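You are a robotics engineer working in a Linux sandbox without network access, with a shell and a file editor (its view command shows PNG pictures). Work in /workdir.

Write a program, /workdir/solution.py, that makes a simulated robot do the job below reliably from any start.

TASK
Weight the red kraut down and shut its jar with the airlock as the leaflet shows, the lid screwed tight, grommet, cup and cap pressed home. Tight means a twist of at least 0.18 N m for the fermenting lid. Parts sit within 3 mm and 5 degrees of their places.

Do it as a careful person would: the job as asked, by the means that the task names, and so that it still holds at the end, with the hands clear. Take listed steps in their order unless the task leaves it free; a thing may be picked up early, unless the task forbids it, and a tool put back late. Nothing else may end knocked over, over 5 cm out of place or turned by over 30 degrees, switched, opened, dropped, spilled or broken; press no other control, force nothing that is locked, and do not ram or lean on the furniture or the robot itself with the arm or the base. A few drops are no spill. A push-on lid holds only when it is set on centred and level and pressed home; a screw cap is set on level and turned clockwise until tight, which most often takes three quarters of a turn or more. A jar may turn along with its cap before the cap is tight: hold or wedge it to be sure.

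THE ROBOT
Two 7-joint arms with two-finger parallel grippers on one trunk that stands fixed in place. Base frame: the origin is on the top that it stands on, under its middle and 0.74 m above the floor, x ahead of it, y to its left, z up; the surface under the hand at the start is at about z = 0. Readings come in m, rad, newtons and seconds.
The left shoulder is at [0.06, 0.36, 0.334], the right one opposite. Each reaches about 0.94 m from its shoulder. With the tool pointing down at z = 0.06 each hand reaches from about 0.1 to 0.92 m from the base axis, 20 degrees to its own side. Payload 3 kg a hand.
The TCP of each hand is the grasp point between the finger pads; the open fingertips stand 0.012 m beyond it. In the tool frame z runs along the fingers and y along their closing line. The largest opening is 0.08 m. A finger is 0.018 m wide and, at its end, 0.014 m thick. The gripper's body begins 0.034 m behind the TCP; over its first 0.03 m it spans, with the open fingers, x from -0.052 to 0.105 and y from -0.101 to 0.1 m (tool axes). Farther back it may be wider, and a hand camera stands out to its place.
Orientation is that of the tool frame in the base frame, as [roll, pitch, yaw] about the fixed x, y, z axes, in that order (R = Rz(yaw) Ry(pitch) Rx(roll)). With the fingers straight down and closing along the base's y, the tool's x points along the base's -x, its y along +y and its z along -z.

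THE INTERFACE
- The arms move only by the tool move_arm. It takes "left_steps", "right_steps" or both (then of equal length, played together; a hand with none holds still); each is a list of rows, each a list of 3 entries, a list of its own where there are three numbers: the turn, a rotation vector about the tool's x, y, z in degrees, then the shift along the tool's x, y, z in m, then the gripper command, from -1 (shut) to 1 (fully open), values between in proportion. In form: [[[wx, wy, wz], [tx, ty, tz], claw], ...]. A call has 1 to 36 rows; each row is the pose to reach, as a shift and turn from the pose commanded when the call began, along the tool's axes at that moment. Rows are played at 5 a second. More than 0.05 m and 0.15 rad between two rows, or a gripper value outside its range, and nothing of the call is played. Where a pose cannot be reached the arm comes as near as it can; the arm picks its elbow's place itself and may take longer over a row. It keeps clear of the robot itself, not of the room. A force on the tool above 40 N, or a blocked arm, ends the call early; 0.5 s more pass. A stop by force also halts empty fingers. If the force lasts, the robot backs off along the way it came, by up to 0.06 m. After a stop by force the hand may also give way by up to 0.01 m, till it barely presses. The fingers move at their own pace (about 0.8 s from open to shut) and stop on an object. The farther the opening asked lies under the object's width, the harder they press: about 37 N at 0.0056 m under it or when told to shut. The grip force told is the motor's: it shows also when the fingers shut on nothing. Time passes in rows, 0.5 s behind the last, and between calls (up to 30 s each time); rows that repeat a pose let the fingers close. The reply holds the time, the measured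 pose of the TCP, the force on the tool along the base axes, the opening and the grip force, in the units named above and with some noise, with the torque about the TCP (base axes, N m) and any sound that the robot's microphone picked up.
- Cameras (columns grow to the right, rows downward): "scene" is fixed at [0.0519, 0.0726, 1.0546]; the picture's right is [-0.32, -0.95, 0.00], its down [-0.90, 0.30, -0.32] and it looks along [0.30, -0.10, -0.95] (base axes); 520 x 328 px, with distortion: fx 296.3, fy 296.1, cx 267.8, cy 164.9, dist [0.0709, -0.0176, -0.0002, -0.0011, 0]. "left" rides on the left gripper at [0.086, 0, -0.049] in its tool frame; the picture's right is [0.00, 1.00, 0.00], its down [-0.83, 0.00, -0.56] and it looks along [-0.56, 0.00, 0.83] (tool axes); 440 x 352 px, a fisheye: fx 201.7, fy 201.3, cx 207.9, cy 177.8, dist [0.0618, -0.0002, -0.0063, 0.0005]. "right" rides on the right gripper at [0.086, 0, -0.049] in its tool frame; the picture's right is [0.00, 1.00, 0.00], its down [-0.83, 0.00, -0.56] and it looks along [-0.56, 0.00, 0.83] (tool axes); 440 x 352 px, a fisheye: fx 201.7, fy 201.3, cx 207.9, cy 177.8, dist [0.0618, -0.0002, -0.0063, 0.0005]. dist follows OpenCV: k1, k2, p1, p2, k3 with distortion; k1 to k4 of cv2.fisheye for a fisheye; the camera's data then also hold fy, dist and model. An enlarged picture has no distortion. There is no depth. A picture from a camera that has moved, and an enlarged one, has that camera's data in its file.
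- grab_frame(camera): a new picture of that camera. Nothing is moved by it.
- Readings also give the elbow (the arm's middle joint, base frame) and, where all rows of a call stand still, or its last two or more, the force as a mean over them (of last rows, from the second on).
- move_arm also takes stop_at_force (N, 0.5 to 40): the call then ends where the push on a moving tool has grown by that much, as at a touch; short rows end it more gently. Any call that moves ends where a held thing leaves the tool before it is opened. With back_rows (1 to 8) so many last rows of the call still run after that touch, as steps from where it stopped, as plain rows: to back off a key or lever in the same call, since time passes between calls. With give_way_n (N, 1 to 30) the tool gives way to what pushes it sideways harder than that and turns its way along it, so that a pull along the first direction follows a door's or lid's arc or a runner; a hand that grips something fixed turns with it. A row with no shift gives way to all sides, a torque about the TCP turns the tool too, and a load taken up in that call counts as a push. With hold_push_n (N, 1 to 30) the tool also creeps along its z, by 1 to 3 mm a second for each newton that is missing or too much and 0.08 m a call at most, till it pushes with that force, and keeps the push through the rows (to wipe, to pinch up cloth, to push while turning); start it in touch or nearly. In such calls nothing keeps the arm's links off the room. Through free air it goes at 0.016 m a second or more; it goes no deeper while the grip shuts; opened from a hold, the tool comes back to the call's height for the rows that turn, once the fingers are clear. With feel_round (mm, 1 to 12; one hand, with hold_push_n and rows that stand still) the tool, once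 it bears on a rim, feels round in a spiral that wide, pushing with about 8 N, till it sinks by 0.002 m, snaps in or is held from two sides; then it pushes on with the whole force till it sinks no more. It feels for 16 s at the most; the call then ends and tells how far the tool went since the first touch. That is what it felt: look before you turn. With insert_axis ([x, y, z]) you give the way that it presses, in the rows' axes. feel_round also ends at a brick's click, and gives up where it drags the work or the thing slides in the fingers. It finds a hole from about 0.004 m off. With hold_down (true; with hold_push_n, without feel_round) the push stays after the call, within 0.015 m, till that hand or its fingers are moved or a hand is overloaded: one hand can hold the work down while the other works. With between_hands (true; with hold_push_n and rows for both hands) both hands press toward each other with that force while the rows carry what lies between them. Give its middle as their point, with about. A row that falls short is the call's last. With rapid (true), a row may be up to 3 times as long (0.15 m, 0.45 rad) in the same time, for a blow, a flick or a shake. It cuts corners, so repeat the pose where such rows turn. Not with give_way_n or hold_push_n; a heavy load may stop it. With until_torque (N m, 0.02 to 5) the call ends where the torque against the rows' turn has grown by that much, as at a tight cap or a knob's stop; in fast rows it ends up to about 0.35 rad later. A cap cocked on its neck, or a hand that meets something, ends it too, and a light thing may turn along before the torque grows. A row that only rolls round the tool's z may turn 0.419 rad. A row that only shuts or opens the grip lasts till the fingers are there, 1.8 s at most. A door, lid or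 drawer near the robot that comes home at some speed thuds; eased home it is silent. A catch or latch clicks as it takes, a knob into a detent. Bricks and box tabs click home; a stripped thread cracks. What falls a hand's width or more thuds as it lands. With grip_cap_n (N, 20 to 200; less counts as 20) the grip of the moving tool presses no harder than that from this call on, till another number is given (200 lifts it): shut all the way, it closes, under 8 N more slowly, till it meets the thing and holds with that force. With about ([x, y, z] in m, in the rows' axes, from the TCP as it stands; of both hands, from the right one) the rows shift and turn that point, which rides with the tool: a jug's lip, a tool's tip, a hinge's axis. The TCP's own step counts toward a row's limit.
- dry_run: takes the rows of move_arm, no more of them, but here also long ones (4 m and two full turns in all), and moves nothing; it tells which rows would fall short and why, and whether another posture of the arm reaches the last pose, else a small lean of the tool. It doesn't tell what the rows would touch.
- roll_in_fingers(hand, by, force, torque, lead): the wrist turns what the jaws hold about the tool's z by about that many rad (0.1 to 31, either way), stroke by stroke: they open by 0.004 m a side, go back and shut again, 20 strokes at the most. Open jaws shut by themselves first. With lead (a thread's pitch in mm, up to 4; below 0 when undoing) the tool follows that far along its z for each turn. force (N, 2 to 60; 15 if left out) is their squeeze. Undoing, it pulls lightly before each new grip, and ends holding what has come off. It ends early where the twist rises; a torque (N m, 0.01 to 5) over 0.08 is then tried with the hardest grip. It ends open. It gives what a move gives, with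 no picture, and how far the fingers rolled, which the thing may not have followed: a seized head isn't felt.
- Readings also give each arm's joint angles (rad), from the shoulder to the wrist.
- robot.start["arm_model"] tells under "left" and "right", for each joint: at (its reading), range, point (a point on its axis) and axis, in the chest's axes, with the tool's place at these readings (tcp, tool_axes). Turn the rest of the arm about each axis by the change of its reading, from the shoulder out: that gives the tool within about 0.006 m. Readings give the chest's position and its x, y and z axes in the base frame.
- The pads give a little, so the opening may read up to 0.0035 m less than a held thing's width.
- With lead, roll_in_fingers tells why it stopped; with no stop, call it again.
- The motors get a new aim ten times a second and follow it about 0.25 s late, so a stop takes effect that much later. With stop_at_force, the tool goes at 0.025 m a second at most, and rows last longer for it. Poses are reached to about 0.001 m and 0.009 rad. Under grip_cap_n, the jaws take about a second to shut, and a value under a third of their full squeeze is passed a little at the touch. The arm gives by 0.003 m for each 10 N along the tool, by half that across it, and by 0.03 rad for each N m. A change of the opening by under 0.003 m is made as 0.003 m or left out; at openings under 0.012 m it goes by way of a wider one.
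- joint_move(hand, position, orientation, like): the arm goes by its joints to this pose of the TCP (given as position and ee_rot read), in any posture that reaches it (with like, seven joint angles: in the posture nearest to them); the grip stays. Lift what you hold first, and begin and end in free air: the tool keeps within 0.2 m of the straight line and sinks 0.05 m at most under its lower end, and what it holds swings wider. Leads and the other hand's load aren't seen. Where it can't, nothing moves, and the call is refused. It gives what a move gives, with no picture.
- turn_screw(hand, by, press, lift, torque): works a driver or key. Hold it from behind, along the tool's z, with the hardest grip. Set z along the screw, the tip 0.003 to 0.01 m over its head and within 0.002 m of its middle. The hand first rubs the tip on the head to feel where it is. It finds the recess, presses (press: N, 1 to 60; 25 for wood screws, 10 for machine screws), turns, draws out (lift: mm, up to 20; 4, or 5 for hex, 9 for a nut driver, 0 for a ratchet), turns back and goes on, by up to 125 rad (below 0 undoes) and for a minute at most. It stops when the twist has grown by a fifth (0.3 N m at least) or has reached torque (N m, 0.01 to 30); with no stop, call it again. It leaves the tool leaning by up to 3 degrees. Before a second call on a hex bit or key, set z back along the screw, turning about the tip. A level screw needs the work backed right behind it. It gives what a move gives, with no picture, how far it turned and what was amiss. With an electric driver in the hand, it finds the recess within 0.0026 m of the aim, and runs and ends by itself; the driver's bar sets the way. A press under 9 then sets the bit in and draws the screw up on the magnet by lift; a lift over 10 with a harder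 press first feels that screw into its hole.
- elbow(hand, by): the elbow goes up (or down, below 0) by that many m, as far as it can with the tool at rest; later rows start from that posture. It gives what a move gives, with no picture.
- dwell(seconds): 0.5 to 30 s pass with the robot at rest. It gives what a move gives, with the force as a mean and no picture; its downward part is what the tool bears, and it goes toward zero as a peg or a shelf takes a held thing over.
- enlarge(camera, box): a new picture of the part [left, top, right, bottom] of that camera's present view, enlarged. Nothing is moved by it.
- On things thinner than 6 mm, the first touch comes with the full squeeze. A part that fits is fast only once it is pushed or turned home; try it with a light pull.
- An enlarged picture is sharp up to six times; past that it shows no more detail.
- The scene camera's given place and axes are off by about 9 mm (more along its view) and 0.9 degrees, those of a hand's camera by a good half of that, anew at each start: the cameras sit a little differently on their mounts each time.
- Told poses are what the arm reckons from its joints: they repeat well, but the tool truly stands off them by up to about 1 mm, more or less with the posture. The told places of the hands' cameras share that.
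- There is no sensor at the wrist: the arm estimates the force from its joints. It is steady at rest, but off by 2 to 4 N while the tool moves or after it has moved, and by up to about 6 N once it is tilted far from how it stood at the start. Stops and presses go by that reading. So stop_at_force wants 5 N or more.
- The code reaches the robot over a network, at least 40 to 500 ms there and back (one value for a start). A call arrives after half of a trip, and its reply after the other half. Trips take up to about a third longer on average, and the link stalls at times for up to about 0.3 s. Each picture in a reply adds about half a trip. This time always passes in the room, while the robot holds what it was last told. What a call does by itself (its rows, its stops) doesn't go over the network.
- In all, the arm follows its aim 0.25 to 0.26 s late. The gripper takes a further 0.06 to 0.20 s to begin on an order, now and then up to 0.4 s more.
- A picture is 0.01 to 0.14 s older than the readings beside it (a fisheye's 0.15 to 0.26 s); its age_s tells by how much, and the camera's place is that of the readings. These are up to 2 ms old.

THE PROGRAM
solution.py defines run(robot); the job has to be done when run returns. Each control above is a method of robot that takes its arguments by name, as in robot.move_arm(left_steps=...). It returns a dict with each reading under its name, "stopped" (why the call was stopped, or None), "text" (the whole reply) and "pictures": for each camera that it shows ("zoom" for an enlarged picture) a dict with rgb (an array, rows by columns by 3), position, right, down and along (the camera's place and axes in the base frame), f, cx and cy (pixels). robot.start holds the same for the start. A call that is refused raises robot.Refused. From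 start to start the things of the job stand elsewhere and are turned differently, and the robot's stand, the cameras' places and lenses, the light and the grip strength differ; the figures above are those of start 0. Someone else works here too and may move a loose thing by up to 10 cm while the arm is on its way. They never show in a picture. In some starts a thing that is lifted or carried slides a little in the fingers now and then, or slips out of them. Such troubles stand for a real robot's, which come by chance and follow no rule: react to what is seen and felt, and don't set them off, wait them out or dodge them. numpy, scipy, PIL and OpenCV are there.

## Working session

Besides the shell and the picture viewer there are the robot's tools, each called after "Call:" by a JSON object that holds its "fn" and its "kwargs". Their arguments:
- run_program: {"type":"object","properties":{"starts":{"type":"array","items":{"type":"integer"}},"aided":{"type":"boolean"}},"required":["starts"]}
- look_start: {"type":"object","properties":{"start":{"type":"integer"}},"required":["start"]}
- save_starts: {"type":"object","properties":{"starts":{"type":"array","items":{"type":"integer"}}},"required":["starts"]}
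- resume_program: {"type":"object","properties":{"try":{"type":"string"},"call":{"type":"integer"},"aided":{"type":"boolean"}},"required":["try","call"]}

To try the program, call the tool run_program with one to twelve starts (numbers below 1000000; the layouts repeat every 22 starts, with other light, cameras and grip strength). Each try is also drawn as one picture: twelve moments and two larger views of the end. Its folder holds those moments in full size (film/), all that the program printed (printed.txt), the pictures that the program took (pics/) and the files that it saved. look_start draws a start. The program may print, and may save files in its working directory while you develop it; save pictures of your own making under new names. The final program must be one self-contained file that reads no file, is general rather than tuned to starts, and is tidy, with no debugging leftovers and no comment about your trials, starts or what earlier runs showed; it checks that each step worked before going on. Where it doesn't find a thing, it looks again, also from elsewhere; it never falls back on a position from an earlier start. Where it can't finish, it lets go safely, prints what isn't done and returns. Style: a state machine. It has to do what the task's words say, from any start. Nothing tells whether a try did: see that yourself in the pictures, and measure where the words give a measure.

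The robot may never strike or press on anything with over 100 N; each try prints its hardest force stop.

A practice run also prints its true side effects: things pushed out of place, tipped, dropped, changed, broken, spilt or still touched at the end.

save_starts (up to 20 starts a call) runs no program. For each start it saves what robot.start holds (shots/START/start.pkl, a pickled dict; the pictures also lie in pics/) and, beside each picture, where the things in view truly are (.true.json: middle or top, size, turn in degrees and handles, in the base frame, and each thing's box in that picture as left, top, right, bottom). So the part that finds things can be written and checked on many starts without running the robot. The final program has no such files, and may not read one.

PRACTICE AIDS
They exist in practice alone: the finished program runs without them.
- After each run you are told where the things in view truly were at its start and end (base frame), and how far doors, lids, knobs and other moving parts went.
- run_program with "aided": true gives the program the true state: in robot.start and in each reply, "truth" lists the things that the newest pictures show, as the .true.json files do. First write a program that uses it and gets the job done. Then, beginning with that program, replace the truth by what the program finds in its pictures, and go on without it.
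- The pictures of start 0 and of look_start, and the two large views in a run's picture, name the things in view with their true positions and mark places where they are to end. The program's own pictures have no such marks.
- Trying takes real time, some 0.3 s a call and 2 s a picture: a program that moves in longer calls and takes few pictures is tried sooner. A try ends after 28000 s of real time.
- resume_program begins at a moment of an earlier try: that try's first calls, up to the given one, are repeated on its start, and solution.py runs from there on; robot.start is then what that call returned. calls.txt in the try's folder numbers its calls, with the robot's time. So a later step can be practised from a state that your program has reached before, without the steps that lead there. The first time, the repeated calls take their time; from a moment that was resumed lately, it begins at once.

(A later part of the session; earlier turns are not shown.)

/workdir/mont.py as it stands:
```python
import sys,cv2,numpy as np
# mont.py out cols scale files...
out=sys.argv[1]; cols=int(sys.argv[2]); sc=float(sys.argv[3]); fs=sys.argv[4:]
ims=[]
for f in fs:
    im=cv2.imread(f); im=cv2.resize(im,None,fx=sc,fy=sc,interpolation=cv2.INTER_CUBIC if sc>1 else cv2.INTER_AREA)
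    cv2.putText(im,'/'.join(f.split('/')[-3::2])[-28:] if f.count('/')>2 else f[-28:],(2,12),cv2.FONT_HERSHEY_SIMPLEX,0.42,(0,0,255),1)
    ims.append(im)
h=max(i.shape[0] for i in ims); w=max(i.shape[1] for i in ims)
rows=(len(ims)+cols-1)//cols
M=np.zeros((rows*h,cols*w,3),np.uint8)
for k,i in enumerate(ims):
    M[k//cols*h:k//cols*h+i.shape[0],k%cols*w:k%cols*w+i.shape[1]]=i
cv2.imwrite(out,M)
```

```bash
cd /workdir; cat > src/ba.py <<'E'
import pickle,numpy as np,cv2,glob,sys
from scipy.spatial.transform import Rotation as Rot
from scipy.optimize import least_squares
np.set_printoptions(precision=2,suppress=True,linewidth=160)
def cam(pic,x):
    A=np.array([pic['right'],pic['down'],pic['along']]).T
    u,_,vt=np.linalg.svd(A); A=u@vt
    return pic['position']+A@x[:3], A@Rot.from_rotvec(x[3:6]).as_matrix()
sift=cv2.SIFT_create(1500)
res={}
for d in sorted(glob.glob('runs/008_start*')):
    log=pickle.load(open(d+'/log.pkl','rb'))
    for h in ('left','right'):
        pics=[r['pictures']['zoom'] for t,r in log if t=='leaf_'+h]
        F=[sift.detectAndCompute(cv2.cvtColor(p['rgb'],cv2.COLOR_RGB2GRAY),None) for p in pics]
        rays=[np.array([[(k.pt[0]-p['cx'])/p['f'],(k.pt[1]-p['cy'])/p['f'],1] for k in f[0]]) for f,p in zip(F,pics)]
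        M=[]
        for i in range(len(pics)):
            for j in range(i):
                m=[a for a,b in cv2.BFMatcher().knnMatch(F[i][1],F[j][1],k=2) if a.distance<0.7*b.distance]
                if len(m)<15: continue
                a=rays[i][[k.queryIdx for k in m]]; b=rays[j][[k.trainIdx for k in m]]
                H,inl=cv2.findHomography(a[:,:2],b[:,:2],cv2.RANSAC,1.2/500)
                inl=inl.ravel()>0
                if inl.sum()>=12: M.append((i,j,a[inl],b[inl]))
        n=len(pics)
        def f(x):
            C=[]
            for k,p in enumerate(pics):
                c,A=cam(p,x); e=x[9+6*k:15+6*k]
                C.append((c+e[:3],Rot.from_rotvec(e[3:]).as_matrix()@A))
            nrm=np.array([np.cos(x[6])*np.cos(x[7]),np.cos(x[6])*np.sin(x[7]),np.sin(x[6])]); out=[]
            for i,j,a,b in M:
                ra=a@C[i][1].T; P=C[i][0]+ra*((x[8]-C[i][0]@nrm)/(ra@nrm))[:,None]
                q=(P-C[j][0])@C[j][1]
                out.append(((q[:,:2]/q[:,2:]-b[:,:2])*450/0.4).ravel())
            e=x[9:].reshape(-1,6); out.append((e[:,:3]/0.0002).ravel()); out.append((e[:,3:]/0.0005).ravel())
            return np.concatenate(out)
        x0=np.zeros(9+6*n); x0[6]=-0.5; x0[8]=0.43
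        s=least_squares(f,x0,x_scale=1e-3,loss='soft_l1')
        cov=np.linalg.inv(s.jac.T@s.jac)
        print(d,h,len(M),'t',s.x[:3]*1e3,'r',np.degrees(s.x[3:6]),'sd',np.sqrt(np.diag(cov))[:3]*1e3,np.degrees(np.sqrt(np.diag(cov))[3:6]),'rms %.2f'%np.std(s.fun),'pose',np.std(s.x[9:].reshape(-1,6),0)*1e3)
        res[d,h]=(s.x[:6],cov[:6,:6])
pickle.dump(res,open('v/ba.pkl','wb'))
E
python3 src/ba.py; python3 mont.py v/m.png 4 0.9 runs/008_start{0,1}/pics/*zoom.png; python3 - <<'E'
import pickle,cv2,numpy as np
ims=[]
for s in (0,3):
    log=pickle.load(open(f'/workdir/runs/008_start{s}/log.pkl','rb'))
    ims.append(np.hstack([r['pictures']['zoom']['rgb'][...,::-1] for t,r in log if t=='fing_'+('left' if s==0 else 'right')]))
cv2.imwrite('/workdir/v/m.png',np.vstack(ims))
E
```

```text
runs/008_start0 left 28 t [6.64 2.86 5.58] r [-0.15 -0.07  0.16] sd [0.22 0.26 0.63] [0.03 0.03 0.05] rms 0.64 pose [0.14 0.07 0.06 0.32 0.25 0.3 ]
runs/008_start0 right 28 t [ 4.94  0.54 -5.88] r [-0.29 -0.26  0.5 ] sd [0.24 0.26 0.62] [0.03 0.04 0.05] rms 0.64 pose [0.09 0.08 0.07 0.38 0.28 2.47]
runs/008_start1 left 28 t [ 3.82 -2.73  8.56] r [ 0.04 -0.21 -0.12] sd [0.22 0.25 0.6 ] [0.03 0.03 0.05] rms 0.61 pose [0.05 0.08 0.11 0.27 0.24 0.1 ]
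runs/008_start1 right 28 t [ -1.3   -4.04 -14.92] r [ 0.2  -0.1  -0.21] sd [0.25 0.27 0.65] [0.03 0.04 0.05] rms 0.56 pose [0.09 0.17 0.09 0.32 0.29 0.39]
runs/008_start2 left 28 t [ 0.54  1.32 -3.34] r [0.47 0.14 0.19] sd [0.25 0.25 0.63] [0.03 0.03 0.05] rms 0.59 pose [0.11 0.09 0.18 0.27 0.36 0.15]
runs/008_start2 right 28 t [  0.55  -1.04 -18.9 ] r [ 0.18 -0.83  0.15] sd [0.28 0.3  0.72] [0.03 0.05 0.06] rms 0.57 pose [0.13 0.08 0.09 0.34 0.16 0.3 ]
runs/008_start3 left 28 t [-0.13  2.47  2.51] r [-0.14 -0.23 -0.22] sd [0.25 0.26 0.6 ] [0.03 0.04 0.06] rms 0.67 pose [0.08 0.06 0.12 0.16 0.35 0.3 ]
runs/008_start3 right 28 t [ 4.   -5.63  0.12] r [-0.01 -0.36  0.72] sd [0.25 0.29 0.69] [0.03 0.04 0.06] rms 0.57 pose [0.13 0.1  0.07 0.39 0.2  0.11]
runs/008_start4 left 28 t [-1.01  2.12 -5.18] r [-0.14  0.06 -0.07] sd [0.25 0.25 0.63] [0.04 0.03 0.05] rms 0.64 pose [0.09 0.04 0.09 0.46 0.11 0.35]
runs/008_start4 right 28 t [2.9  2.52 0.58] r [ 0.05 -0.35  0.25] sd [0.27 0.28 0.67] [0.03 0.04 0.06] rms 0.62 pose [0.1  0.11 0.13 0.42 0.37 0.44]
runs/008_start5 left 28 t [-1.35  2.57 -7.42] r [ 0.21 -0.65 -0.32] sd [0.23 0.25 0.62] [0.03 0.04 0.05] rms 0.66 pose [0.07 0.06 0.1  0.48 0.2  0.21]
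runs/008_start5 right 28 t [ 3.06 -5.74  0.53] r [ 0.57 -0.46 -0.13] sd [0.27 0.29 0.67] [0.03 0.04 0.06] rms 0.58 pose [0.14 0.08 0.18 0.22 0.43 0.4 ]
runs/008_start8 left 28 t [ 1.7   3.72 -1.1 ] r [ 0.17  0.27 -0.09] sd [0.25 0.27 0.67] [0.03 0.04 0.05] rms 0.72 pose [0.09 0.41 0.14 0.69 0.25 0.25]
runs/008_start8 right 28 t [ 1.45 -0.75  1.55] r [ 0.26 -0.25  0.37] sd [0.3  0.29 0.68] [0.03 0.04 0.06] rms 0.58 pose [0.14 0.1  0.1  0.51 0.2  0.4 ]
runs/008_start9 left 28 t [ -3.46   5.61 -12.95] r [ 0.68  0.01 -0.01] sd [0.27 0.26 0.71] [0.03 0.04 0.05] rms 0.68 pose [0.09 0.07 0.15 0.24 0.21 0.29]
runs/008_start9 right 28 t [-3.39 -1.99 -7.07] r [0.31 0.38 0.28] sd [0.26 0.28 0.64] [0.03 0.04 0.06] rms 0.59 pose [0.05 0.03 0.05 0.28 0.15 0.22]
```

View /workdir/v/m.png

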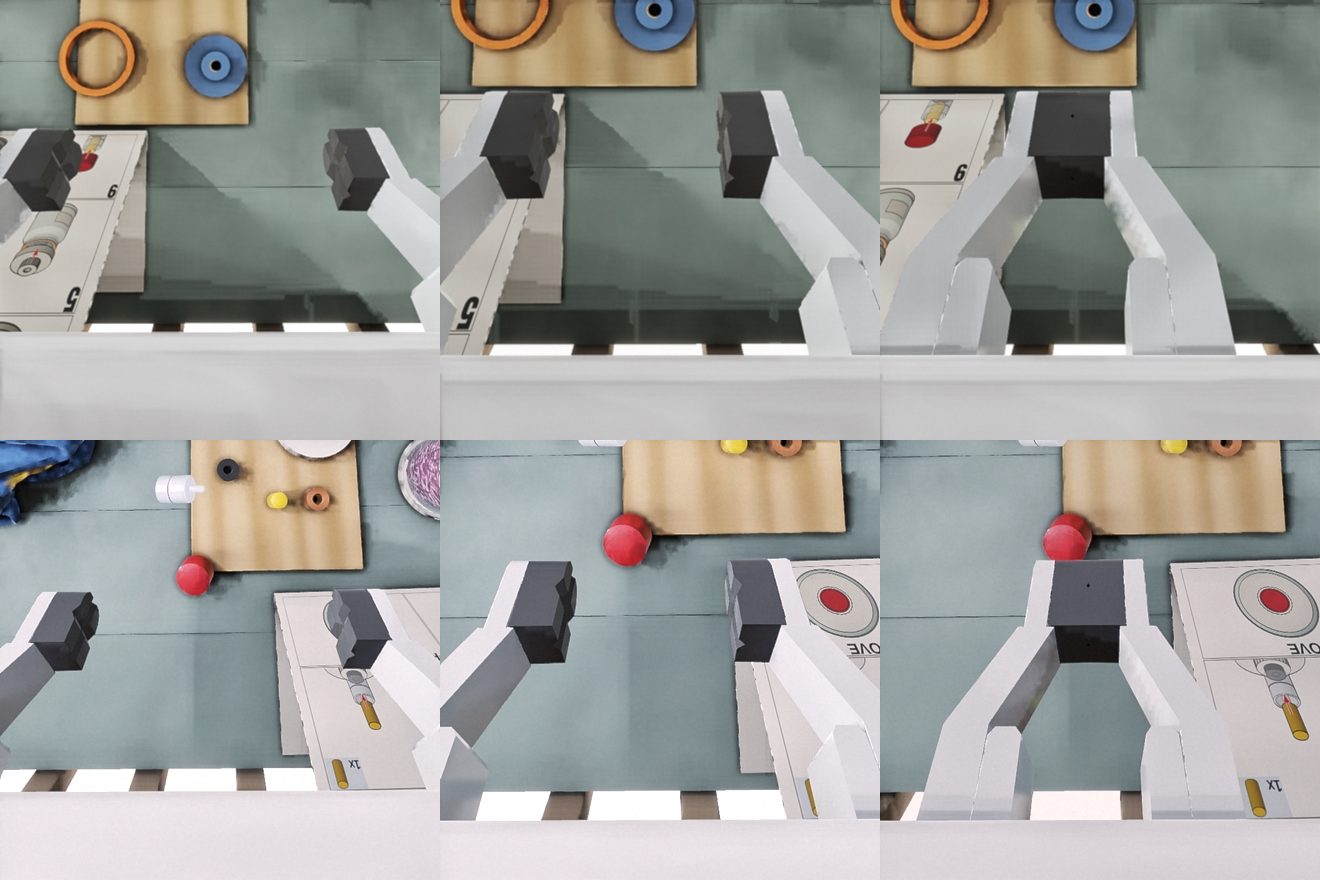

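```bash
cd /workdir; python3 - <<'E'
s=open('src/ba.py').read()
s=s.replace("ra=a@C[i][1].T;","sc=np.array([1/(1+x[-1]),1/(1+x[-1]),1]); a=a*sc; b=b*sc; ra=a@C[i][1].T;")
s=s.replace("e=x[9:].reshape(-1,6)","e=x[9:-1].reshape(-1,6)").replace("x0=np.zeros(9+6*n)","x0=np.zeros(10+6*n)").replace("'pose',np.std(s.x[9:].reshape(-1,6),0)*1e3","'f%%',round(100*s.x[-1],2),round(100*cov[-1,-1]**.5,2)")
s=s.replace("res[d,h]=(s.x[:6],cov[:6,:6])","ix=[0,1,2,3,4,5,-1]; res[d,h]=(s.x[ix],cov[np.ix_(ix,ix)])")
open('src/ba.py','w').write(s)
E
python3 src/ba.py
```

```text
runs/008_start0 left 28 t [6.64 2.86 5.52] r [-0.16 -0.07  0.16] sd [0.22 0.26 0.64] [0.03 0.03 0.05] rms 0.64 f%% 0.04 0.09
runs/008_start0 right 28 t [ 4.96  0.58 -6.1 ] r [-0.3  -0.26  0.5 ] sd [0.24 0.27 0.64] [0.03 0.04 0.05] rms 0.64 f%% 0.15 0.11
runs/008_start1 left 28 t [ 3.82 -2.72  8.47] r [ 0.03 -0.21 -0.12] sd [0.22 0.25 0.62] [0.03 0.03 0.05] rms 0.61 f%% 0.05 0.09
runs/008_start1 right 28 t [ -1.28  -3.99 -15.16] r [ 0.18 -0.11 -0.22] sd [0.25 0.27 0.66] [0.03 0.04 0.05] rms 0.56 f%% 0.15 0.09
runs/008_start2 left 28 t [ 0.53  1.34 -3.47] r [0.46 0.14 0.19] sd [0.26 0.25 0.65] [0.03 0.03 0.05] rms 0.59 f%% 0.07 0.09
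runs/008_start2 right 28 t [  0.59  -1.04 -19.09] r [ 0.16 -0.83  0.15] sd [0.28 0.31 0.76] [0.04 0.05 0.06] rms 0.57 f%% 0.19 0.14
runs/008_start3 left 28 t [-0.13  2.51  2.15] r [-0.17 -0.23 -0.22] sd [0.25 0.25 0.62] [0.04 0.04 0.06] rms 0.67 f%% 0.23 0.11
runs/008_start3 right 28 t [ 4.02 -5.62 -0.06] r [-0.03 -0.36  0.71] sd [0.25 0.29 0.72] [0.03 0.04 0.06] rms 0.57 f%% 0.16 0.1
runs/008_start4 left 28 t [-1.01  2.14 -5.36] r [-0.16  0.06 -0.07] sd [0.24 0.25 0.64] [0.04 0.03 0.05] rms 0.64 f%% 0.11 0.1
runs/008_start4 right 28 t [ 2.91  2.59 -0.04] r [ 0.01 -0.35  0.24] sd [0.28 0.29 0.69] [0.04 0.04 0.06] rms 0.62 f%% 0.39 0.12
runs/008_start5 left 28 t [-1.35  2.6  -7.6 ] r [ 0.19 -0.65 -0.32] sd [0.23 0.25 0.64] [0.03 0.04 0.05] rms 0.66 f%% 0.1 0.1
runs/008_start5 right 28 t [ 3.05 -5.69  0.18] r [ 0.54 -0.46 -0.14] sd [0.29 0.28 0.68] [0.04 0.04 0.06] rms 0.58 f%% 0.24 0.11
runs/008_start8 left 28 t [ 1.7   3.7  -1.03] r [ 0.17  0.27 -0.09] sd [0.25 0.28 0.7 ] [0.03 0.04 0.05] rms 0.72 f%% -0.04 0.09
runs/008_start8 right 28 t [ 1.46 -0.7   1.31] r [ 0.23 -0.25  0.37] sd [0.29 0.29 0.69] [0.04 0.04 0.06] rms 0.58 f%% 0.17 0.12
runs/008_start9 left 28 t [ -3.44   5.62 -13.32] r [ 0.66  0.01 -0.02] sd [0.26 0.26 0.74] [0.03 0.04 0.05] rms 0.68 f%% 0.18 0.12
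runs/008_start9 right 28 t [-3.38 -1.96 -7.29] r [0.29 0.38 0.27] sd [0.26 0.28 0.67] [0.04 0.04 0.06] rms 0.59 f%% 0.14 0.12
```

```bash
cd /workdir; cat > src/fing.py <<'E'
import pickle,numpy as np,cv2,glob,sys
from scipy.spatial.transform import Rotation as Rot
from scipy.optimize import least_squares
np.set_printoptions(precision=2,suppress=True,linewidth=160)
ba=pickle.load(open('v/ba.pkl','rb'))
data=[]
mounts=[]
for (d,h),(x,cov) in ba.items():
    log=pickle.load(open(d+'/log.pkl','rb')); pics=[]
    for t,r in log:
        if t.endswith(h):
            p=r['pictures']['zoom']; R=Rot.from_euler('xyz',r[h+'_ee_rot']).as_matrix(); A=np.array([p['right'],p['down'],p['along']]).T
            mounts.append(np.r_[R.T@(p['position']-r[h+'_position'])*1e3,np.degrees(Rot.from_matrix(R.T@A).as_euler('zyx'))])
        if t=='fing_'+h: pics.append((r['pictures']['zoom'],r[h+'_width']))
    data.append(dict(d=d,h=h,x=x[:6].copy(),cov=cov[:6,:6],pics=pics))
print(np.median(mounts,0),np.std(mounts,0))
CP=np.array([0.0855,0,-0.0489]); a=np.radians(34.27); CR=np.array([[0,1,0],[-np.cos(a),0,-np.sin(a)],[-np.sin(a),0,np.cos(a)]]).T
print(np.degrees(Rot.from_matrix(CR).as_euler('zyx')))
def proj(P,pic,x):
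    c=CP+CR@x[:3]; A=CR@Rot.from_rotvec(x[3:6]).as_matrix(); q=(P-c)@A
    return q[:,:2]/q[:,2:]*pic['f']+[pic['cx']-0.5,pic['cy']-0.5]
SEG=np.array([
 [8.75,10.2,-5,8.75,10.2,7],[7.8,3,11.2,7.8,13,11.2],[8.75,3,-5.8,8.75,9,-5.8],[-8.75,3,-5.8,-8.75,8.5,-5.8],[-7,9.5,-5.8,7,9.5,-5.8],
 [8.9,16.5,-7,10.3,25,-22],[10.5,26,-25,10.5,26,-29],[-8.9,11,-8,-9.8,16,-17],[8.75,14,-4,8.75,14,7],[17,-30,-35,17,30,-35]])*1e-3
def pts(S,w,n=8):
    out=[];ids=[]
    for k,s in enumerate(S):
        for sg in ((1,-1) if k<len(S)-1 else (1,)):
            t=np.linspace(0,1,n if k<len(S)-1 else 2*n)[:,None]; P=s[:3]*(1-t)+s[3:]*t; T=np.tile(s[3:]-s[:3],(len(t),1))
            if k<len(S)-1: P[:,1]=sg*(P[:,1]+w/2); T[:,1]*=sg
            out.append(np.c_[P,T]); ids+=[k]*len(t)
    o=np.vstack(out); return o[:,:3],o[:,3:],np.array(ids)
def draw(S,sel):
    rows=[]
    for k in sel:
        D=data[k]; ims=[]
        for pic,w in D['pics']:
            im=cv2.resize(pic['rgb'][...,::-1],None,fx=1.3,fy=1.3,interpolation=cv2.INTER_CUBIC)
            for u in proj(pts(S,w)[0],pic,D['x']): cv2.circle(im,tuple(np.round(((u+.5)*1.3-.5)*16).astype(int)),16,(0,0,255),-1,cv2.LINE_AA,4)
            ims.append(im[90:520])
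        rows.append(np.hstack(ims))
    cv2.imwrite('v/m.png',np.vstack(rows))
if __name__=='__main__': draw(SEG,[0,5])
E
python3 src/fing.py
```

```text
[ 85.78   0.19 -48.94  89.98 -34.21  -0.  ] [1.08 0.8  1.5  0.08 0.06 0.06]
[ 90.   -34.27  -0.  ]
```

View /workdir/v/m.png

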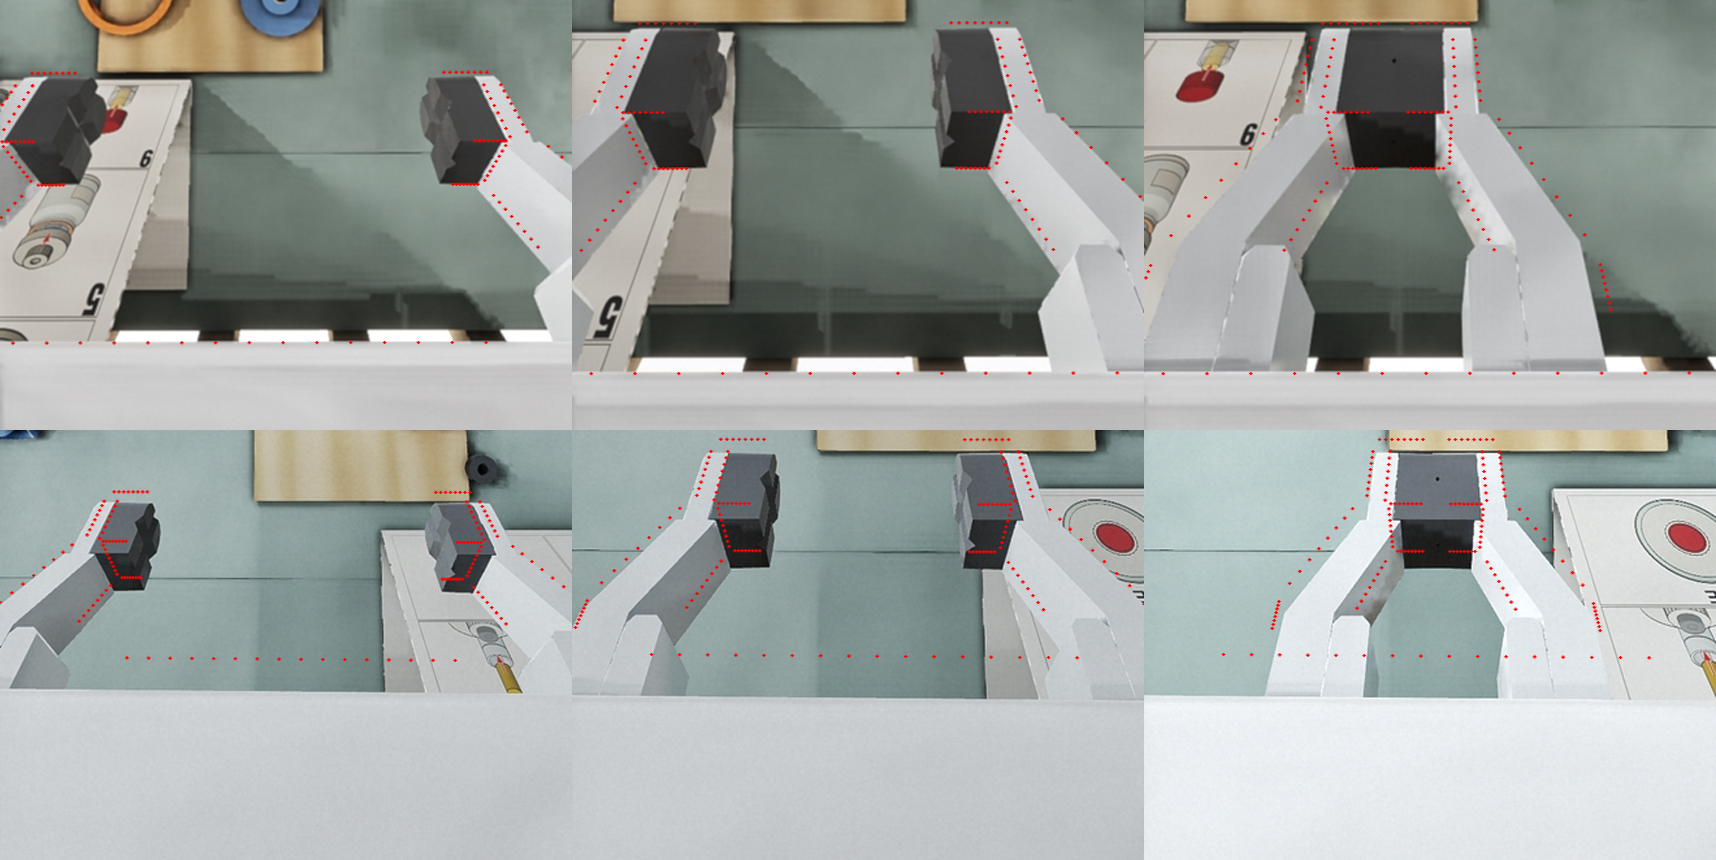

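```bash
cd /workdir; cat > src/fing2.py <<'E'
import pickle,numpy as np,cv2,glob,sys
from scipy.spatial.transform import Rotation as Rot
from scipy.optimize import least_squares
np.set_printoptions(precision=2,suppress=True,linewidth=160)
ba=pickle.load(open('v/ba.pkl','rb'))
data=[]
for (d,h),(x,cov) in ba.items():
    log=pickle.load(open(d+'/log.pkl','rb')); pics=[]; P=[];Rs=[]
    for t,r in log:
        if t.endswith(h):
            p=r['pictures']['zoom']; R=Rot.from_euler('xyz',r[h+'_ee_rot']).as_matrix(); A=np.array([p['right'],p['down'],p['along']]).T
            P.append(R.T@(p['position']-r[h+'_position'])); Rs.append(R.T@A)
        if t=='fing_'+h: pics.append((r['pictures']['zoom'],r[h+'_width']))
    x=x[:6].copy(); x[3]-=0.25/450*1; x[4]+=0.25/450
    data.append(dict(d=d,h=h,x=x,x0=x.copy(),cov=cov[:6,:6],pics=pics,CP=np.median(P,0),CR=Rot.from_matrix(Rs).mean().as_matrix()))
    print(d,h,data[-1]['CP']*1e3,np.std(P,0)*1e3,np.degrees(Rot.from_matrix(Rs).mean().as_euler('zyx')),[w for _,w in pics])
def proj(P,pic,D,x):
    c=D['CP']+D['CR']@x[:3]; A=D['CR']@Rot.from_rotvec(x[3:6]).as_matrix(); q=(P-c)@A
    return q[:,:2]/q[:,2:]*pic['f']+[pic['cx']-0.5,pic['cy']-0.5]
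SEG=np.array([
 [8.75,9,-4.5,8.75,9,7],[7.5,3,10.6,7.5,11.5,10.6],[8.75,3,-5.8,8.75,7.5,-5.8],[-8.75,3,-5.8,-8.75,7,-5.8],[-7,7.8,-5.8,7,7.8,-5.8],
 [8.9,15.5,-8,10.3,23,-20],[10.5,25,-25,10.5,25,-28],[-8.9,10.5,-8,-9.8,15.5,-16],[8.75,13,-4,8.75,13,7],[17,-30,-35,17,30,-35]])*1e-3
def pts(S,w,n=8):
    out=[];ids=[]
    for k,s in enumerate(S):
        for sg in ((1,-1) if k<len(S)-1 else (1,)):
            t=np.linspace(0,1,n if k<len(S)-1 else 2*n)[:,None]; P=s[:3]*(1-t)+s[3:]*t; T=np.tile(s[3:]-s[:3],(len(t),1))
            if k<len(S)-1: P[:,1]=sg*(P[:,1]+w/2); T[:,1]*=sg
            out.append(np.c_[P,T]); ids+=[k]*len(t)
    o=np.vstack(out); return o[:,:3],o[:,3:],np.array(ids)
def draw(S,sel):
    rows=[]
    for k in sel:
        D=data[k]; ims=[]
        for pic,w in D['pics']:
            im=cv2.resize(pic['rgb'][...,::-1],None,fx=1.3,fy=1.3,interpolation=cv2.INTER_CUBIC)
            for u in proj(pts(S,w)[0],pic,D,D['x']): cv2.circle(im,tuple(np.round(((u+.5)*1.3-.5)*16).astype(int)),16,(0,0,255),-1,cv2.LINE_AA,4)
            ims.append(im[90:520])
        rows.append(np.hstack(ims))
    cv2.imwrite('v/m.png',np.vstack(rows))
def search(img,u,n,reach):
    s=np.arange(-reach-1,reach+1.01,0.5); t=np.c_[-n[:,1],n[:,0]]
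    prof=0
    for o in (-1,0,1):
        m=(u+o*t)[:,None,:]+s[None,:,None]*n[:,None,:]
        prof=prof+cv2.remap(img,m.astype(np.float32),None,cv2.INTER_LINEAR,borderMode=cv2.BORDER_REPLICATE)/3
    g=np.linalg.norm(prof[:,2:]-prof[:,:-2],axis=2); s=s[1:-1]
    k=np.argmax(g[:,1:-1]*np.exp(-.5*(s[1:-1]/reach)**2),1)+1; i=np.arange(len(k))
    a,b,c=g[i,k-1],g[i,k],g[i,k+1]; off=s[k]+0.5*np.clip(0.5*(a-c)/np.minimum(a-2*b+c,-1e-6),-1,1)
    ok=(b>5)&(b>=a)&(b>=c)&(u>4).all(1)&(u<435).all(1)
    return off,ok
S=SEG.copy()
free=np.ones_like(S,bool)
for reach in (9,7,5,4,3,2,2):
    obs=[]
    for k,D in enumerate(data):
        for pic,w in D['pics']:
            img=cv2.GaussianBlur(pic['rgb'].astype(np.float32),(0,0),0.6)
            P,T,ids=pts(S,w); u=proj(P,pic,D,D['x']); t=proj(P+T*0.01,pic,D,D['x'])-u; t/=np.linalg.norm(t,axis=1)[:,None]; n=np.c_[-t[:,1],t[:,0]]
            off,ok=search(img,u,n,reach); obs.append((k,pic,w,u+off[:,None]*n,n,ok,ids))
    def unpack(v):
        S=SEG+v[:60].reshape(10,6)
        for k in (1,2,3,9): S[k,3]=S[k,0]; S[k,5]=S[k,2]
        return S
    def f(v,detail=False):
        S=unpack(v); X=v[60:].reshape(-1,6); out=[]
        for k,pic,w,tg,n,ok,ids in obs:
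            out.append(((proj(pts(S,w)[0],pic,data[k],X[k])-tg)*n).sum(1)*ok/0.3)
        if detail: return out
        e=np.concatenate(out); c=max(1,reach/2); e=np.sign(e)*c*np.sqrt(np.log1p((e/c)**2))
        pri=[np.linalg.solve(np.linalg.cholesky(D['cov']),x-D['x0']) for D,x in zip(data,X)]
        along=[(v[:60].reshape(10,6)[:,3*j:3*j+3]*(SEG[:,3:]-SEG[:,:3])/np.linalg.norm(SEG[:,3:]-SEG[:,:3],axis=1)[:,None]).sum(1)/1e-5 for j in (0,1)]
        return np.concatenate([e,np.concatenate(pri),v[:60]/0.003,*along])
    v=np.r_[(S-SEG).ravel(),np.concatenate([D['x'] for D in data])]
    for it in range(3):
        r0=f(v); J=np.array([(f(v+1e-6*e)-r0)/1e-6 for e in np.eye(len(v))]).T
        v=v-np.linalg.solve(J.T@J,J.T@r0)
    S=unpack(v)
    for D,x in zip(data,v[60:].reshape(-1,6)): D['x']=x
    out=f(v,True); e=np.concatenate(out)*0.3; ids=np.concatenate([o[6] for o in obs]); ok=np.concatenate([o[5] for o in obs])
    print(reach,'mad by seg',np.array([np.median(abs(e[ok&(ids==k)])) for k in range(10)]),np.array([ok[ids==k].mean() for k in range(10)]),flush=True)
print(repr(S*1e3))
for D in data: print(D['d'],D['h'],(D['x']-D['x0'])[:3]*1e3,np.degrees((D['x']-D['x0'])[3:]))
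draw(S,[0,5]); pickle.dump((S,[(D['d'],D['h'],D['x']) for D in data]),open('v/fing.pkl','wb'))
E
time python3 src/fing2.py
```

```text
runs/008_start0 left [ 85.26  -0.14 -49.07] [0.21 0.34 0.27] [ 90.03 -34.24  -0.  ] [0.08, 0.04, 0.0]
runs/008_start0 right [ 85.42   0.72 -49.12] [0.24 0.28 0.26] [ 90.01 -34.26  -0.01] [0.08, 0.04, 0.0]
runs/008_start1 left [ 85.78  -0.69 -49.05] [0.31 0.23 0.19] [ 90.   -34.17   0.06] [0.0799, 0.0401, 0.0]
runs/008_start1 right [ 83.92  -0.23 -47.35] [0.19 0.37 0.29] [ 90.   -34.16   0.02] [0.0799, 0.0401, 0.0]
runs/008_start2 left [ 86.5    0.69 -48.74] [0.36 0.27 0.29] [ 90.03 -34.17  -0.02] [0.0799, 0.0401, 0.0]
runs/008_start2 right [ 82.91  -0.39 -43.12] [0.25 0.41 0.37] [ 90.06 -34.2   -0.01] [0.0799, 0.0401, 0.0]
runs/008_start3 left [ 86.84  -0.36 -48.98] [0.26 0.44 0.39] [ 89.98 -34.22   0.04] [0.0799, 0.0401, 0.0]
runs/008_start3 right [ 86.25  -1.46 -49.01] [0.51 0.24 0.27] [ 89.9  -34.22   0.05] [0.0799, 0.0401, 0.0]
runs/008_start4 left [ 85.38   0.28 -49.12] [0.21 0.43 0.3 ] [ 90.   -34.22  -0.01] [0.08, 0.04, 0.0]
runs/008_start4 right [ 85.84   0.85 -49.  ] [0.37 0.15 0.34] [ 89.97 -34.22  -0.03] [0.08, 0.04, 0.0]
runs/008_start5 left [ 85.4    0.96 -49.13] [0.35 0.28 0.32] [ 89.96 -34.13  -0.03] [0.0799, 0.04, 0.0]
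runs/008_start5 right [ 86.27   1.39 -48.97] [0.53 0.29 0.25] [ 89.94 -34.15  -0.04] [0.0799, 0.04, 0.0]
runs/008_start8 left [ 86.69   0.17 -48.89] [0.2  0.36 0.29] [ 89.87 -34.2   -0.01] [0.08, 0.0399, 0.0]
runs/008_start8 right [ 86.55  -0.75 -48.77] [0.38 0.24 0.4 ] [ 89.86 -34.22  -0.01] [0.08, 0.0399, 0.0]
runs/008_start9 left [ 85.02   0.81 -48.05] [0.43 0.27 0.22] [ 89.96 -34.26   0.  ] [0.0799, 0.0401, 0.0]
runs/008_start9 right [ 86.67   1.19 -48.85] [0.41 0.34 0.25] [ 90.02 -34.27   0.02] [0.0799, 0.0401, 0.0]
9 mad by seg [0.84 0.56 0.21 0.18 0.81 0.56 0.22 0.61 0.82 0.29] [0.91 0.95 0.93 0.94 0.89 0.59 0.22 0.76 0.85 0.81]
7 mad by seg [0.57 0.54 0.26 0.16 0.5  0.37 0.13 0.55 0.63 0.12] [0.96 0.95 0.93 0.99 0.96 0.61 0.33 0.87 0.96 0.94]
5 mad by seg [0.41 0.53 0.24 0.14 0.31 0.32 0.1  0.7  0.5  0.1 ] [0.95 0.92 0.92 0.97 0.94 0.59 0.33 0.89 0.92 0.93]
4 mad by seg [0.34 0.5  0.21 0.14 0.27 0.31 0.09 0.58 0.45 0.09] [0.89 0.92 0.9  0.97 0.91 0.56 0.32 0.85 0.92 0.92]
3 mad by seg [0.3  0.5  0.19 0.14 0.21 0.3  0.1  0.41 0.4  0.1 ] [0.82 0.88 0.87 0.96 0.84 0.53 0.32 0.78 0.87 0.9 ]
2 mad by seg [0.19 0.48 0.14 0.13 0.13 0.28 0.08 0.33 0.32 0.09] [0.67 0.77 0.82 0.91 0.67 0.48 0.29 0.66 0.73 0.86]
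2 mad by seg [0.18 0.47 0.14 0.12 0.13 0.24 0.08 0.33 0.3  0.09] [0.64 0.79 0.8  0.89 0.68 0.47 0.29 0.67 0.71 0.87]
array([[  9.46,   8.  ,  -4.5 ,   9.19,   8.05,   7.  ],
       [  7.57,   3.  ,  11.17,   7.57,  11.5 ,  11.17],
       [  9.27,   3.  ,  -4.89,   9.27,   7.5 ,  -4.89],
       [ -7.67,   3.  ,  -4.97,  -7.67,   7.  ,  -4.97],
       [ -7.  ,   6.69,  -5.26,   7.  ,   6.68,  -5.27],
       [ 10.99,  15.06,  -8.03,  12.09,  22.1 , -20.35],
       [ 10.8 ,  23.46, -25.  ,  10.92,  23.43, -28.  ],
       [ -8.3 ,   8.8 ,  -9.13, -11.25,  14.75, -16.31],
       [  9.18,  12.94,  -4.  ,   9.14,  12.91,   7.  ],
       [ 14.59, -30.  , -32.89,  14.59,  30.  , -32.89]])
runs/008_start0 left [-0.44 -0.53  1.97] [-0.01  0.01 -0.1 ]
runs/008_start0 right [-1.01 -0.33  1.8 ] [0.08 0.05 0.04]
runs/008_start1 left [0.56 0.13 1.84] [-0.   -0.02 -0.06]
runs/008_start1 right [ 0.11 -0.33  3.08] [-0.02  0.01  0.01]
runs/008_start2 left [-1.04  0.5   2.89] [-0.02  0.01 -0.04]
runs/008_start2 right [0.06 1.02 2.94] [ 0.02 -0.04 -0.05]
runs/008_start3 left [0.33 1.1  3.63] [ 0.05 -0.02 -0.08]
runs/008_start3 right [1.31 0.58 2.96] [ 0.04 -0.01  0.07]
runs/008_start4 left [-0.35 -0.63  2.1 ] [ 0.02 -0.01 -0.04]
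runs/008_start4 right [-1.14 -0.09  2.96] [ 0.08  0.04 -0.04]
runs/008_start5 left [-1.23 -0.82  2.12] [-0.04  0.03 -0.08]
runs/008_start5 right [-2.04  0.27  2.53] [ 0.04  0.06 -0.02]
runs/008_start8 left [-0.16  0.88  1.95] [-0.03 -0.02  0.07]
runs/008_start8 right [0.85 1.11 1.96] [ 0.07 -0.01  0.05]
runs/008_start9 left [-1.24 -0.45  2.4 ] [ 0.08  0.03 -0.01]
runs/008_start9 right [-1.18  0.87  2.75] [ 0.11  0.02 -0.06]
real	0m59.511s
user	1m1.808s
sys	0m0.112s
```

```bash
cd /workdir; python3 - <<'E'
s=open('src/fing2.py').read()
s=s.replace("data.append(dict(d=d,h=h,x=x,x0=x.copy(),cov=cov[:6,:6],pics=pics,CP=np.median(P,0),CR=Rot.from_matrix(Rs).mean().as_matrix()))",
"""CR=Rot.from_euler('zyx',[90,-34.21,0],degrees=True).as_matrix(); N=np.array([0.086,0,-0.049]); e=CR.T@(np.median(P,0)-N)
    CP=N+CR[:,2]*(e[2] if e[2]>0.0012 else 0)
    data.append(dict(d=d,h=h,x=x,x0=x.copy(),cov=cov[:6,:6],pics=pics,CP=CP,CR=CR,wc=-0.003)); print(e*1e3,end='')""")
s=s.replace("    print(d,h,data[-1]['CP']","    0 and print(d,h,data[-1]['CP']")
s=s.replace("P,T,ids=pts(S,w);","P,T,ids=pts(S,w if w>0 else D['wc']);").replace("proj(pts(S,w)[0],pic,D,D['x'])","proj(pts(S,w if w>0 else D['wc'])[0],pic,D,D['x'])")
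s=s.replace("X=v[60:].reshape(-1,6); out=[]","X=v[60:].reshape(-1,7); out=[]").replace("pts(S,w)[0],pic,data[k],X[k])","pts(S,w if w>0 else X[k][6])[0],pic,data[k],X[k])").replace("x-D['x0']) for D,x","x[:6]-D['x0']) for D,x")
s=s.replace("np.concatenate([D['x'] for D in data])","np.concatenate([np.r_[D['x'],D['wc']] for D in data])").replace("zip(data,v[60:].reshape(-1,6)): D['x']=x","zip(data,v[60:].reshape(-1,7)): D['x']=x[:6]; D['wc']=x[6]").replace("np.degrees((D['x']-D['x0'])[3:]))","np.degrees((D['x']-D['x0'])[3:]),D['wc'].round(5))")
s=s.replace("""[8.75,9,-4.5,8.75,9,7],[7.5,3,10.6,7.5,11.5,10.6],[8.75,3,-5.8,8.75,7.5,-5.8],[-8.75,3,-5.8,-8.75,7,-5.8],[-7,7.8,-5.8,7,7.8,-5.8],
 [8.9,15.5,-8,10.3,23,-20],[10.5,25,-25,10.5,25,-28],[-8.9,10.5,-8,-9.8,15.5,-16],[8.75,13,-4,8.75,13,7],[17,-30,-35,17,30,-35]""",
"""[8.75,10.3,-4.5,8.75,10.3,7],[7.5,4,10.6,7.5,9,10.6],[8.75,3,-5.8,8.75,8.5,-5.8],[-8.75,3,-5.8,-8.75,8,-5.8],[-7,8.8,-5.8,7,8.8,-5.8],
 [8.9,17,-8,10.3,24,-20],[10.5,26,-25,10.5,26,-28],[-8.9,11,-8,-9.8,16.5,-16],[8.75,14.3,-4,8.75,14.3,7],[14,-30,-33.7,14,30,-33.7]""")
open('src/fing2.py','w').write(s)
E
time python3 src/fing2.py
```

```text
[-0.14  0.65  0.36][0.72 0.55 0.23][-0.69  0.21  0.08][-0.23  0.79  2.54][ 0.69 -0.56 -0.07][-0.39 -0.75  6.6 ][-0.36 -0.7  -0.46][-1.46 -0.2  -0.15][0.28 0.58 0.25][0.85 0.13 0.09][0.96 0.58 0.23][ 1.39 -0.24 -0.12][ 0.17 -0.63 -0.3 ][-0.75 -0.59 -0.11][0.81 0.27 1.33][ 1.19 -0.64 -0.25]9 mad by seg [1.1  0.39 0.27 0.18 0.19 0.21 0.33 9.45 0.27 1.89] [0.91 0.96 0.93 0.97 0.96 0.58 0.31 0.67 0.95 0.74]
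7 mad by seg [0.29 0.29 0.17 0.18 0.12 0.13 0.14 1.96 0.24 0.13] [0.96 0.96 0.94 0.99 0.99 0.58 0.32 0.48 0.95 0.92]
5 mad by seg [0.23 0.29 0.17 0.17 0.12 0.11 0.11 1.26 0.25 0.11] [0.98 0.92 0.93 0.98 0.98 0.57 0.32 0.44 0.95 0.94]
4 mad by seg [0.23 0.3  0.16 0.16 0.11 0.1  0.11 0.98 0.25 0.11] [0.98 0.93 0.91 0.96 0.97 0.55 0.32 0.38 0.94 0.92]
3 mad by seg [0.22 0.3  0.13 0.16 0.12 0.1  0.1  0.83 0.23 0.11] [0.93 0.92 0.87 0.95 0.95 0.55 0.31 0.35 0.91 0.91]
2 mad by seg [0.23 0.28 0.11 0.14 0.11 0.08 0.08 0.48 0.2  0.09] [0.89 0.83 0.8  0.89 0.92 0.51 0.3  0.25 0.84 0.86]
2 mad by seg [0.21 0.3  0.11 0.14 0.11 0.09 0.08 0.46 0.2  0.09] [0.83 0.83 0.81 0.89 0.93 0.51 0.3  0.28 0.84 0.85]
array([[  7.6 ,   9.32,  -4.5 ,   7.34,   9.31,   7.  ],
       [  4.64,   4.  ,  13.23,   4.64,   9.  ,  13.23],
       [  6.91,   3.  ,  -3.59,   6.91,   8.5 ,  -3.59],
       [-10.51,   3.  ,  -3.71, -10.51,   8.  ,  -3.71],
       [ -7.  ,   7.92,  -4.26,   7.  ,   7.93,  -4.24],
       [  7.64,  17.71,  -7.73,   8.71,  24.63, -19.82],
       [  8.72,  25.22, -25.  ,   8.67,  25.24, -28.  ],
       [-22.09,  12.45,  -5.52, -11.93,  15.16, -16.68],
       [  7.27,  14.34,  -4.  ,   7.2 ,  14.3 ,   7.  ],
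       [ 12.52, -30.  , -32.54,  12.52,  30.  , -32.54]])
runs/008_start0 left [-0.3   0.22  2.35] [-0.01 -0.05 -0.02] -0.00213
runs/008_start0 right [-0.09  0.25  1.72] [0.04 0.01 0.05] -0.00214
runs/008_start1 left [-0.09  0.15  2.04] [-0.   -0.04 -0.09] -0.00214
runs/008_start1 right [-0.24  0.26  2.55] [ 0.01  0.02 -0.02] -0.00212
runs/008_start2 left [-0.32 -0.09  2.6 ] [-0.    0.01  0.  ] -0.00213
runs/008_start2 right [-0.38  0.13  2.44] [-0.01 -0.   -0.01] -0.0021
runs/008_start3 left [-0.02  0.44  3.12] [ 0.04 -0.06 -0.09] -0.00213
runs/008_start3 right [-0.2   0.12  2.64] [ 0.02  0.02 -0.12] -0.00214
runs/008_start4 left [-0.06  0.02  2.11] [ 0.01 -0.02 -0.03] -0.00213
runs/008_start4 right [-0.16  0.11  2.94] [ 0.08  0.04 -0.05] -0.00211
runs/008_start5 left [-0.22 -0.29  1.98] [-0.02  0.01 -0.06] -0.00208
runs/008_start5 right [-0.46 -0.26  2.32] [ 0.05  0.02 -0.03] -0.00213
runs/008_start8 left [0.21 0.4  1.51] [ 0.   -0.05  0.01] -0.00212
runs/008_start8 right [0.11 0.5  1.74] [ 0.07  0.02 -0.11] -0.00212
runs/008_start9 left [-0.5   0.01  1.92] [ 0.04  0.01 -0.04] -0.00211
runs/008_start9 right [-0.14  0.11  2.13] [ 0.04  0.01 -0.08] -0.00207
real	1m4.602s
user	1m6.832s
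sys	0m0.128s
```

```bash
cd /workdir; python3 - <<'E'
s=open('src/fing2.py').read()
s=s.replace("e=np.concatenate(out); c=max(1,reach/2); e=np.sign(e)*c*np.sqrt(np.log1p((e/c)**2))","e=np.concatenate(out)*W")
s=s.replace("        r0=f(v); J=np.array([(f(v+1e-6*e)-r0)/1e-6","        W=1/np.sqrt(1+(np.concatenate(f(v,True))/max(1,reach/1.5))**2)*0.4\n        r0=f(v); J=np.array([(f(v+1e-8*e)-r0)/1e-8")
s=s.replace("[-8.9,11,-8,-9.8,16.5,-16]","[-8.9,9.3,-8,-9.8,15,-16]").replace("[8.75,10.3,-4.5,8.75,10.3,7]","[8.75,9.3,-4.5,8.75,9.3,7]").replace("[-7,8.8,-5.8,7,8.8,-5.8]","[-7,7.9,-5.8,7,7.9,-5.8]").replace("wc=-0.003","wc=-0.0021").replace("(9,7,5,4,3,2,2)","(9,6,4,3,2,2)").replace("range(3):\n        W","range(2):\n        W").replace("; print(e*1e3,end='')","")
open('src/fing2.py','w').write(s)
E
time python3 src/fing2.py
```

```text
9 mad by seg [0.22 0.53 0.32 0.22 0.19 0.18 0.23 0.14 0.26 0.25] [0.98 0.96 0.93 0.97 0.97 0.59 0.29 0.9  0.96 0.74]
6 mad by seg [0.22 0.32 0.22 0.15 0.13 0.13 0.13 0.12 0.25 0.13] [0.98 0.95 0.94 0.98 0.98 0.59 0.32 0.95 0.96 0.9 ]
4 mad by seg [0.22 0.32 0.17 0.16 0.12 0.11 0.12 0.11 0.25 0.11] [0.97 0.94 0.89 0.97 0.97 0.6  0.32 0.94 0.94 0.93]
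3 mad by seg [0.21 0.32 0.14 0.15 0.12 0.11 0.12 0.11 0.24 0.1 ] [0.93 0.92 0.88 0.95 0.96 0.58 0.31 0.92 0.93 0.92]
2 mad by seg [0.19 0.3  0.11 0.14 0.11 0.1  0.1  0.1  0.21 0.1 ] [0.88 0.82 0.81 0.9  0.92 0.56 0.31 0.89 0.87 0.86]
2 mad by seg [0.18 0.32 0.11 0.13 0.11 0.1  0.1  0.1  0.2  0.1 ] [0.88 0.83 0.8  0.9  0.92 0.56 0.3  0.9  0.87 0.86]
array([[  8.93,   9.29,  -4.5 ,   8.72,   9.31,   7.  ],
       [  6.3 ,   4.  ,  11.15,   6.3 ,   9.  ,  11.15],
       [  8.48,   3.  ,  -5.57,   8.48,   8.5 ,  -5.57],
       [ -8.85,   3.  ,  -5.72,  -8.85,   8.  ,  -5.72],
       [ -7.  ,   7.91,  -6.14,   7.  ,   7.9 ,  -6.14],
       [  8.94,  16.82,  -8.1 ,  10.07,  23.71, -20.2 ],
       [ 10.18,  25.18, -25.  ,  10.22,  25.18, -28.  ],
       [ -9.25,   9.06,  -8.13,  -9.9 ,  13.98, -16.72],
       [  8.7 ,  14.3 ,  -4.  ,   8.61,  14.27,   7.  ],
       [ 14.08, -30.  , -34.44,  14.08,  30.  , -34.44]])
runs/008_start0 left [-0.37  0.13  0.01] [-0.01  0.   -0.04] -0.00213
runs/008_start0 right [-0.1   0.1  -0.58] [0.   0.01 0.05] -0.00211
runs/008_start1 left [-0.11  0.06 -0.3 ] [-0.01 -0.01 -0.08] -0.00209
runs/008_start1 right [-0.22  0.14  0.24] [-0.    0.01 -0.02] -0.0021
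runs/008_start2 left [-0.32 -0.19  0.28] [-0.    0.01 -0.01] -0.0021
runs/008_start2 right [-0.44  0.04  0.14] [-0.01  0.02 -0.02] -0.00208
runs/008_start3 left [-0.06  0.31  0.81] [ 0.01 -0.03 -0.09] -0.00211
runs/008_start3 right [-0.15  0.02  0.34] [-0.    0.   -0.08] -0.00211
runs/008_start4 left [-0.09 -0.11 -0.21] [-0.01 -0.   -0.04] -0.0021
runs/008_start4 right [-0.1  -0.07  0.65] [ 0.02  0.01 -0.02] -0.00208
runs/008_start5 left [-0.18 -0.35 -0.29] [-0.01  0.   -0.05] -0.00215
runs/008_start5 right [-0.45 -0.4   0.02] [ 0.01  0.02 -0.02] -0.00209
runs/008_start8 left [ 0.14  0.29 -0.8 ] [-0.01 -0.02 -0.  ] -0.00213
runs/008_start8 right [ 0.19  0.33 -0.56] [ 0.02 -0.02 -0.07] -0.00208
runs/008_start9 left [-0.5  -0.17 -0.38] [ 0.01  0.02 -0.03] -0.00208
runs/008_start9 right [-0.1  -0.02 -0.15] [ 0.   -0.   -0.05] -0.00206
real	0m39.038s
user	0m40.322s
sys	0m0.140s
```

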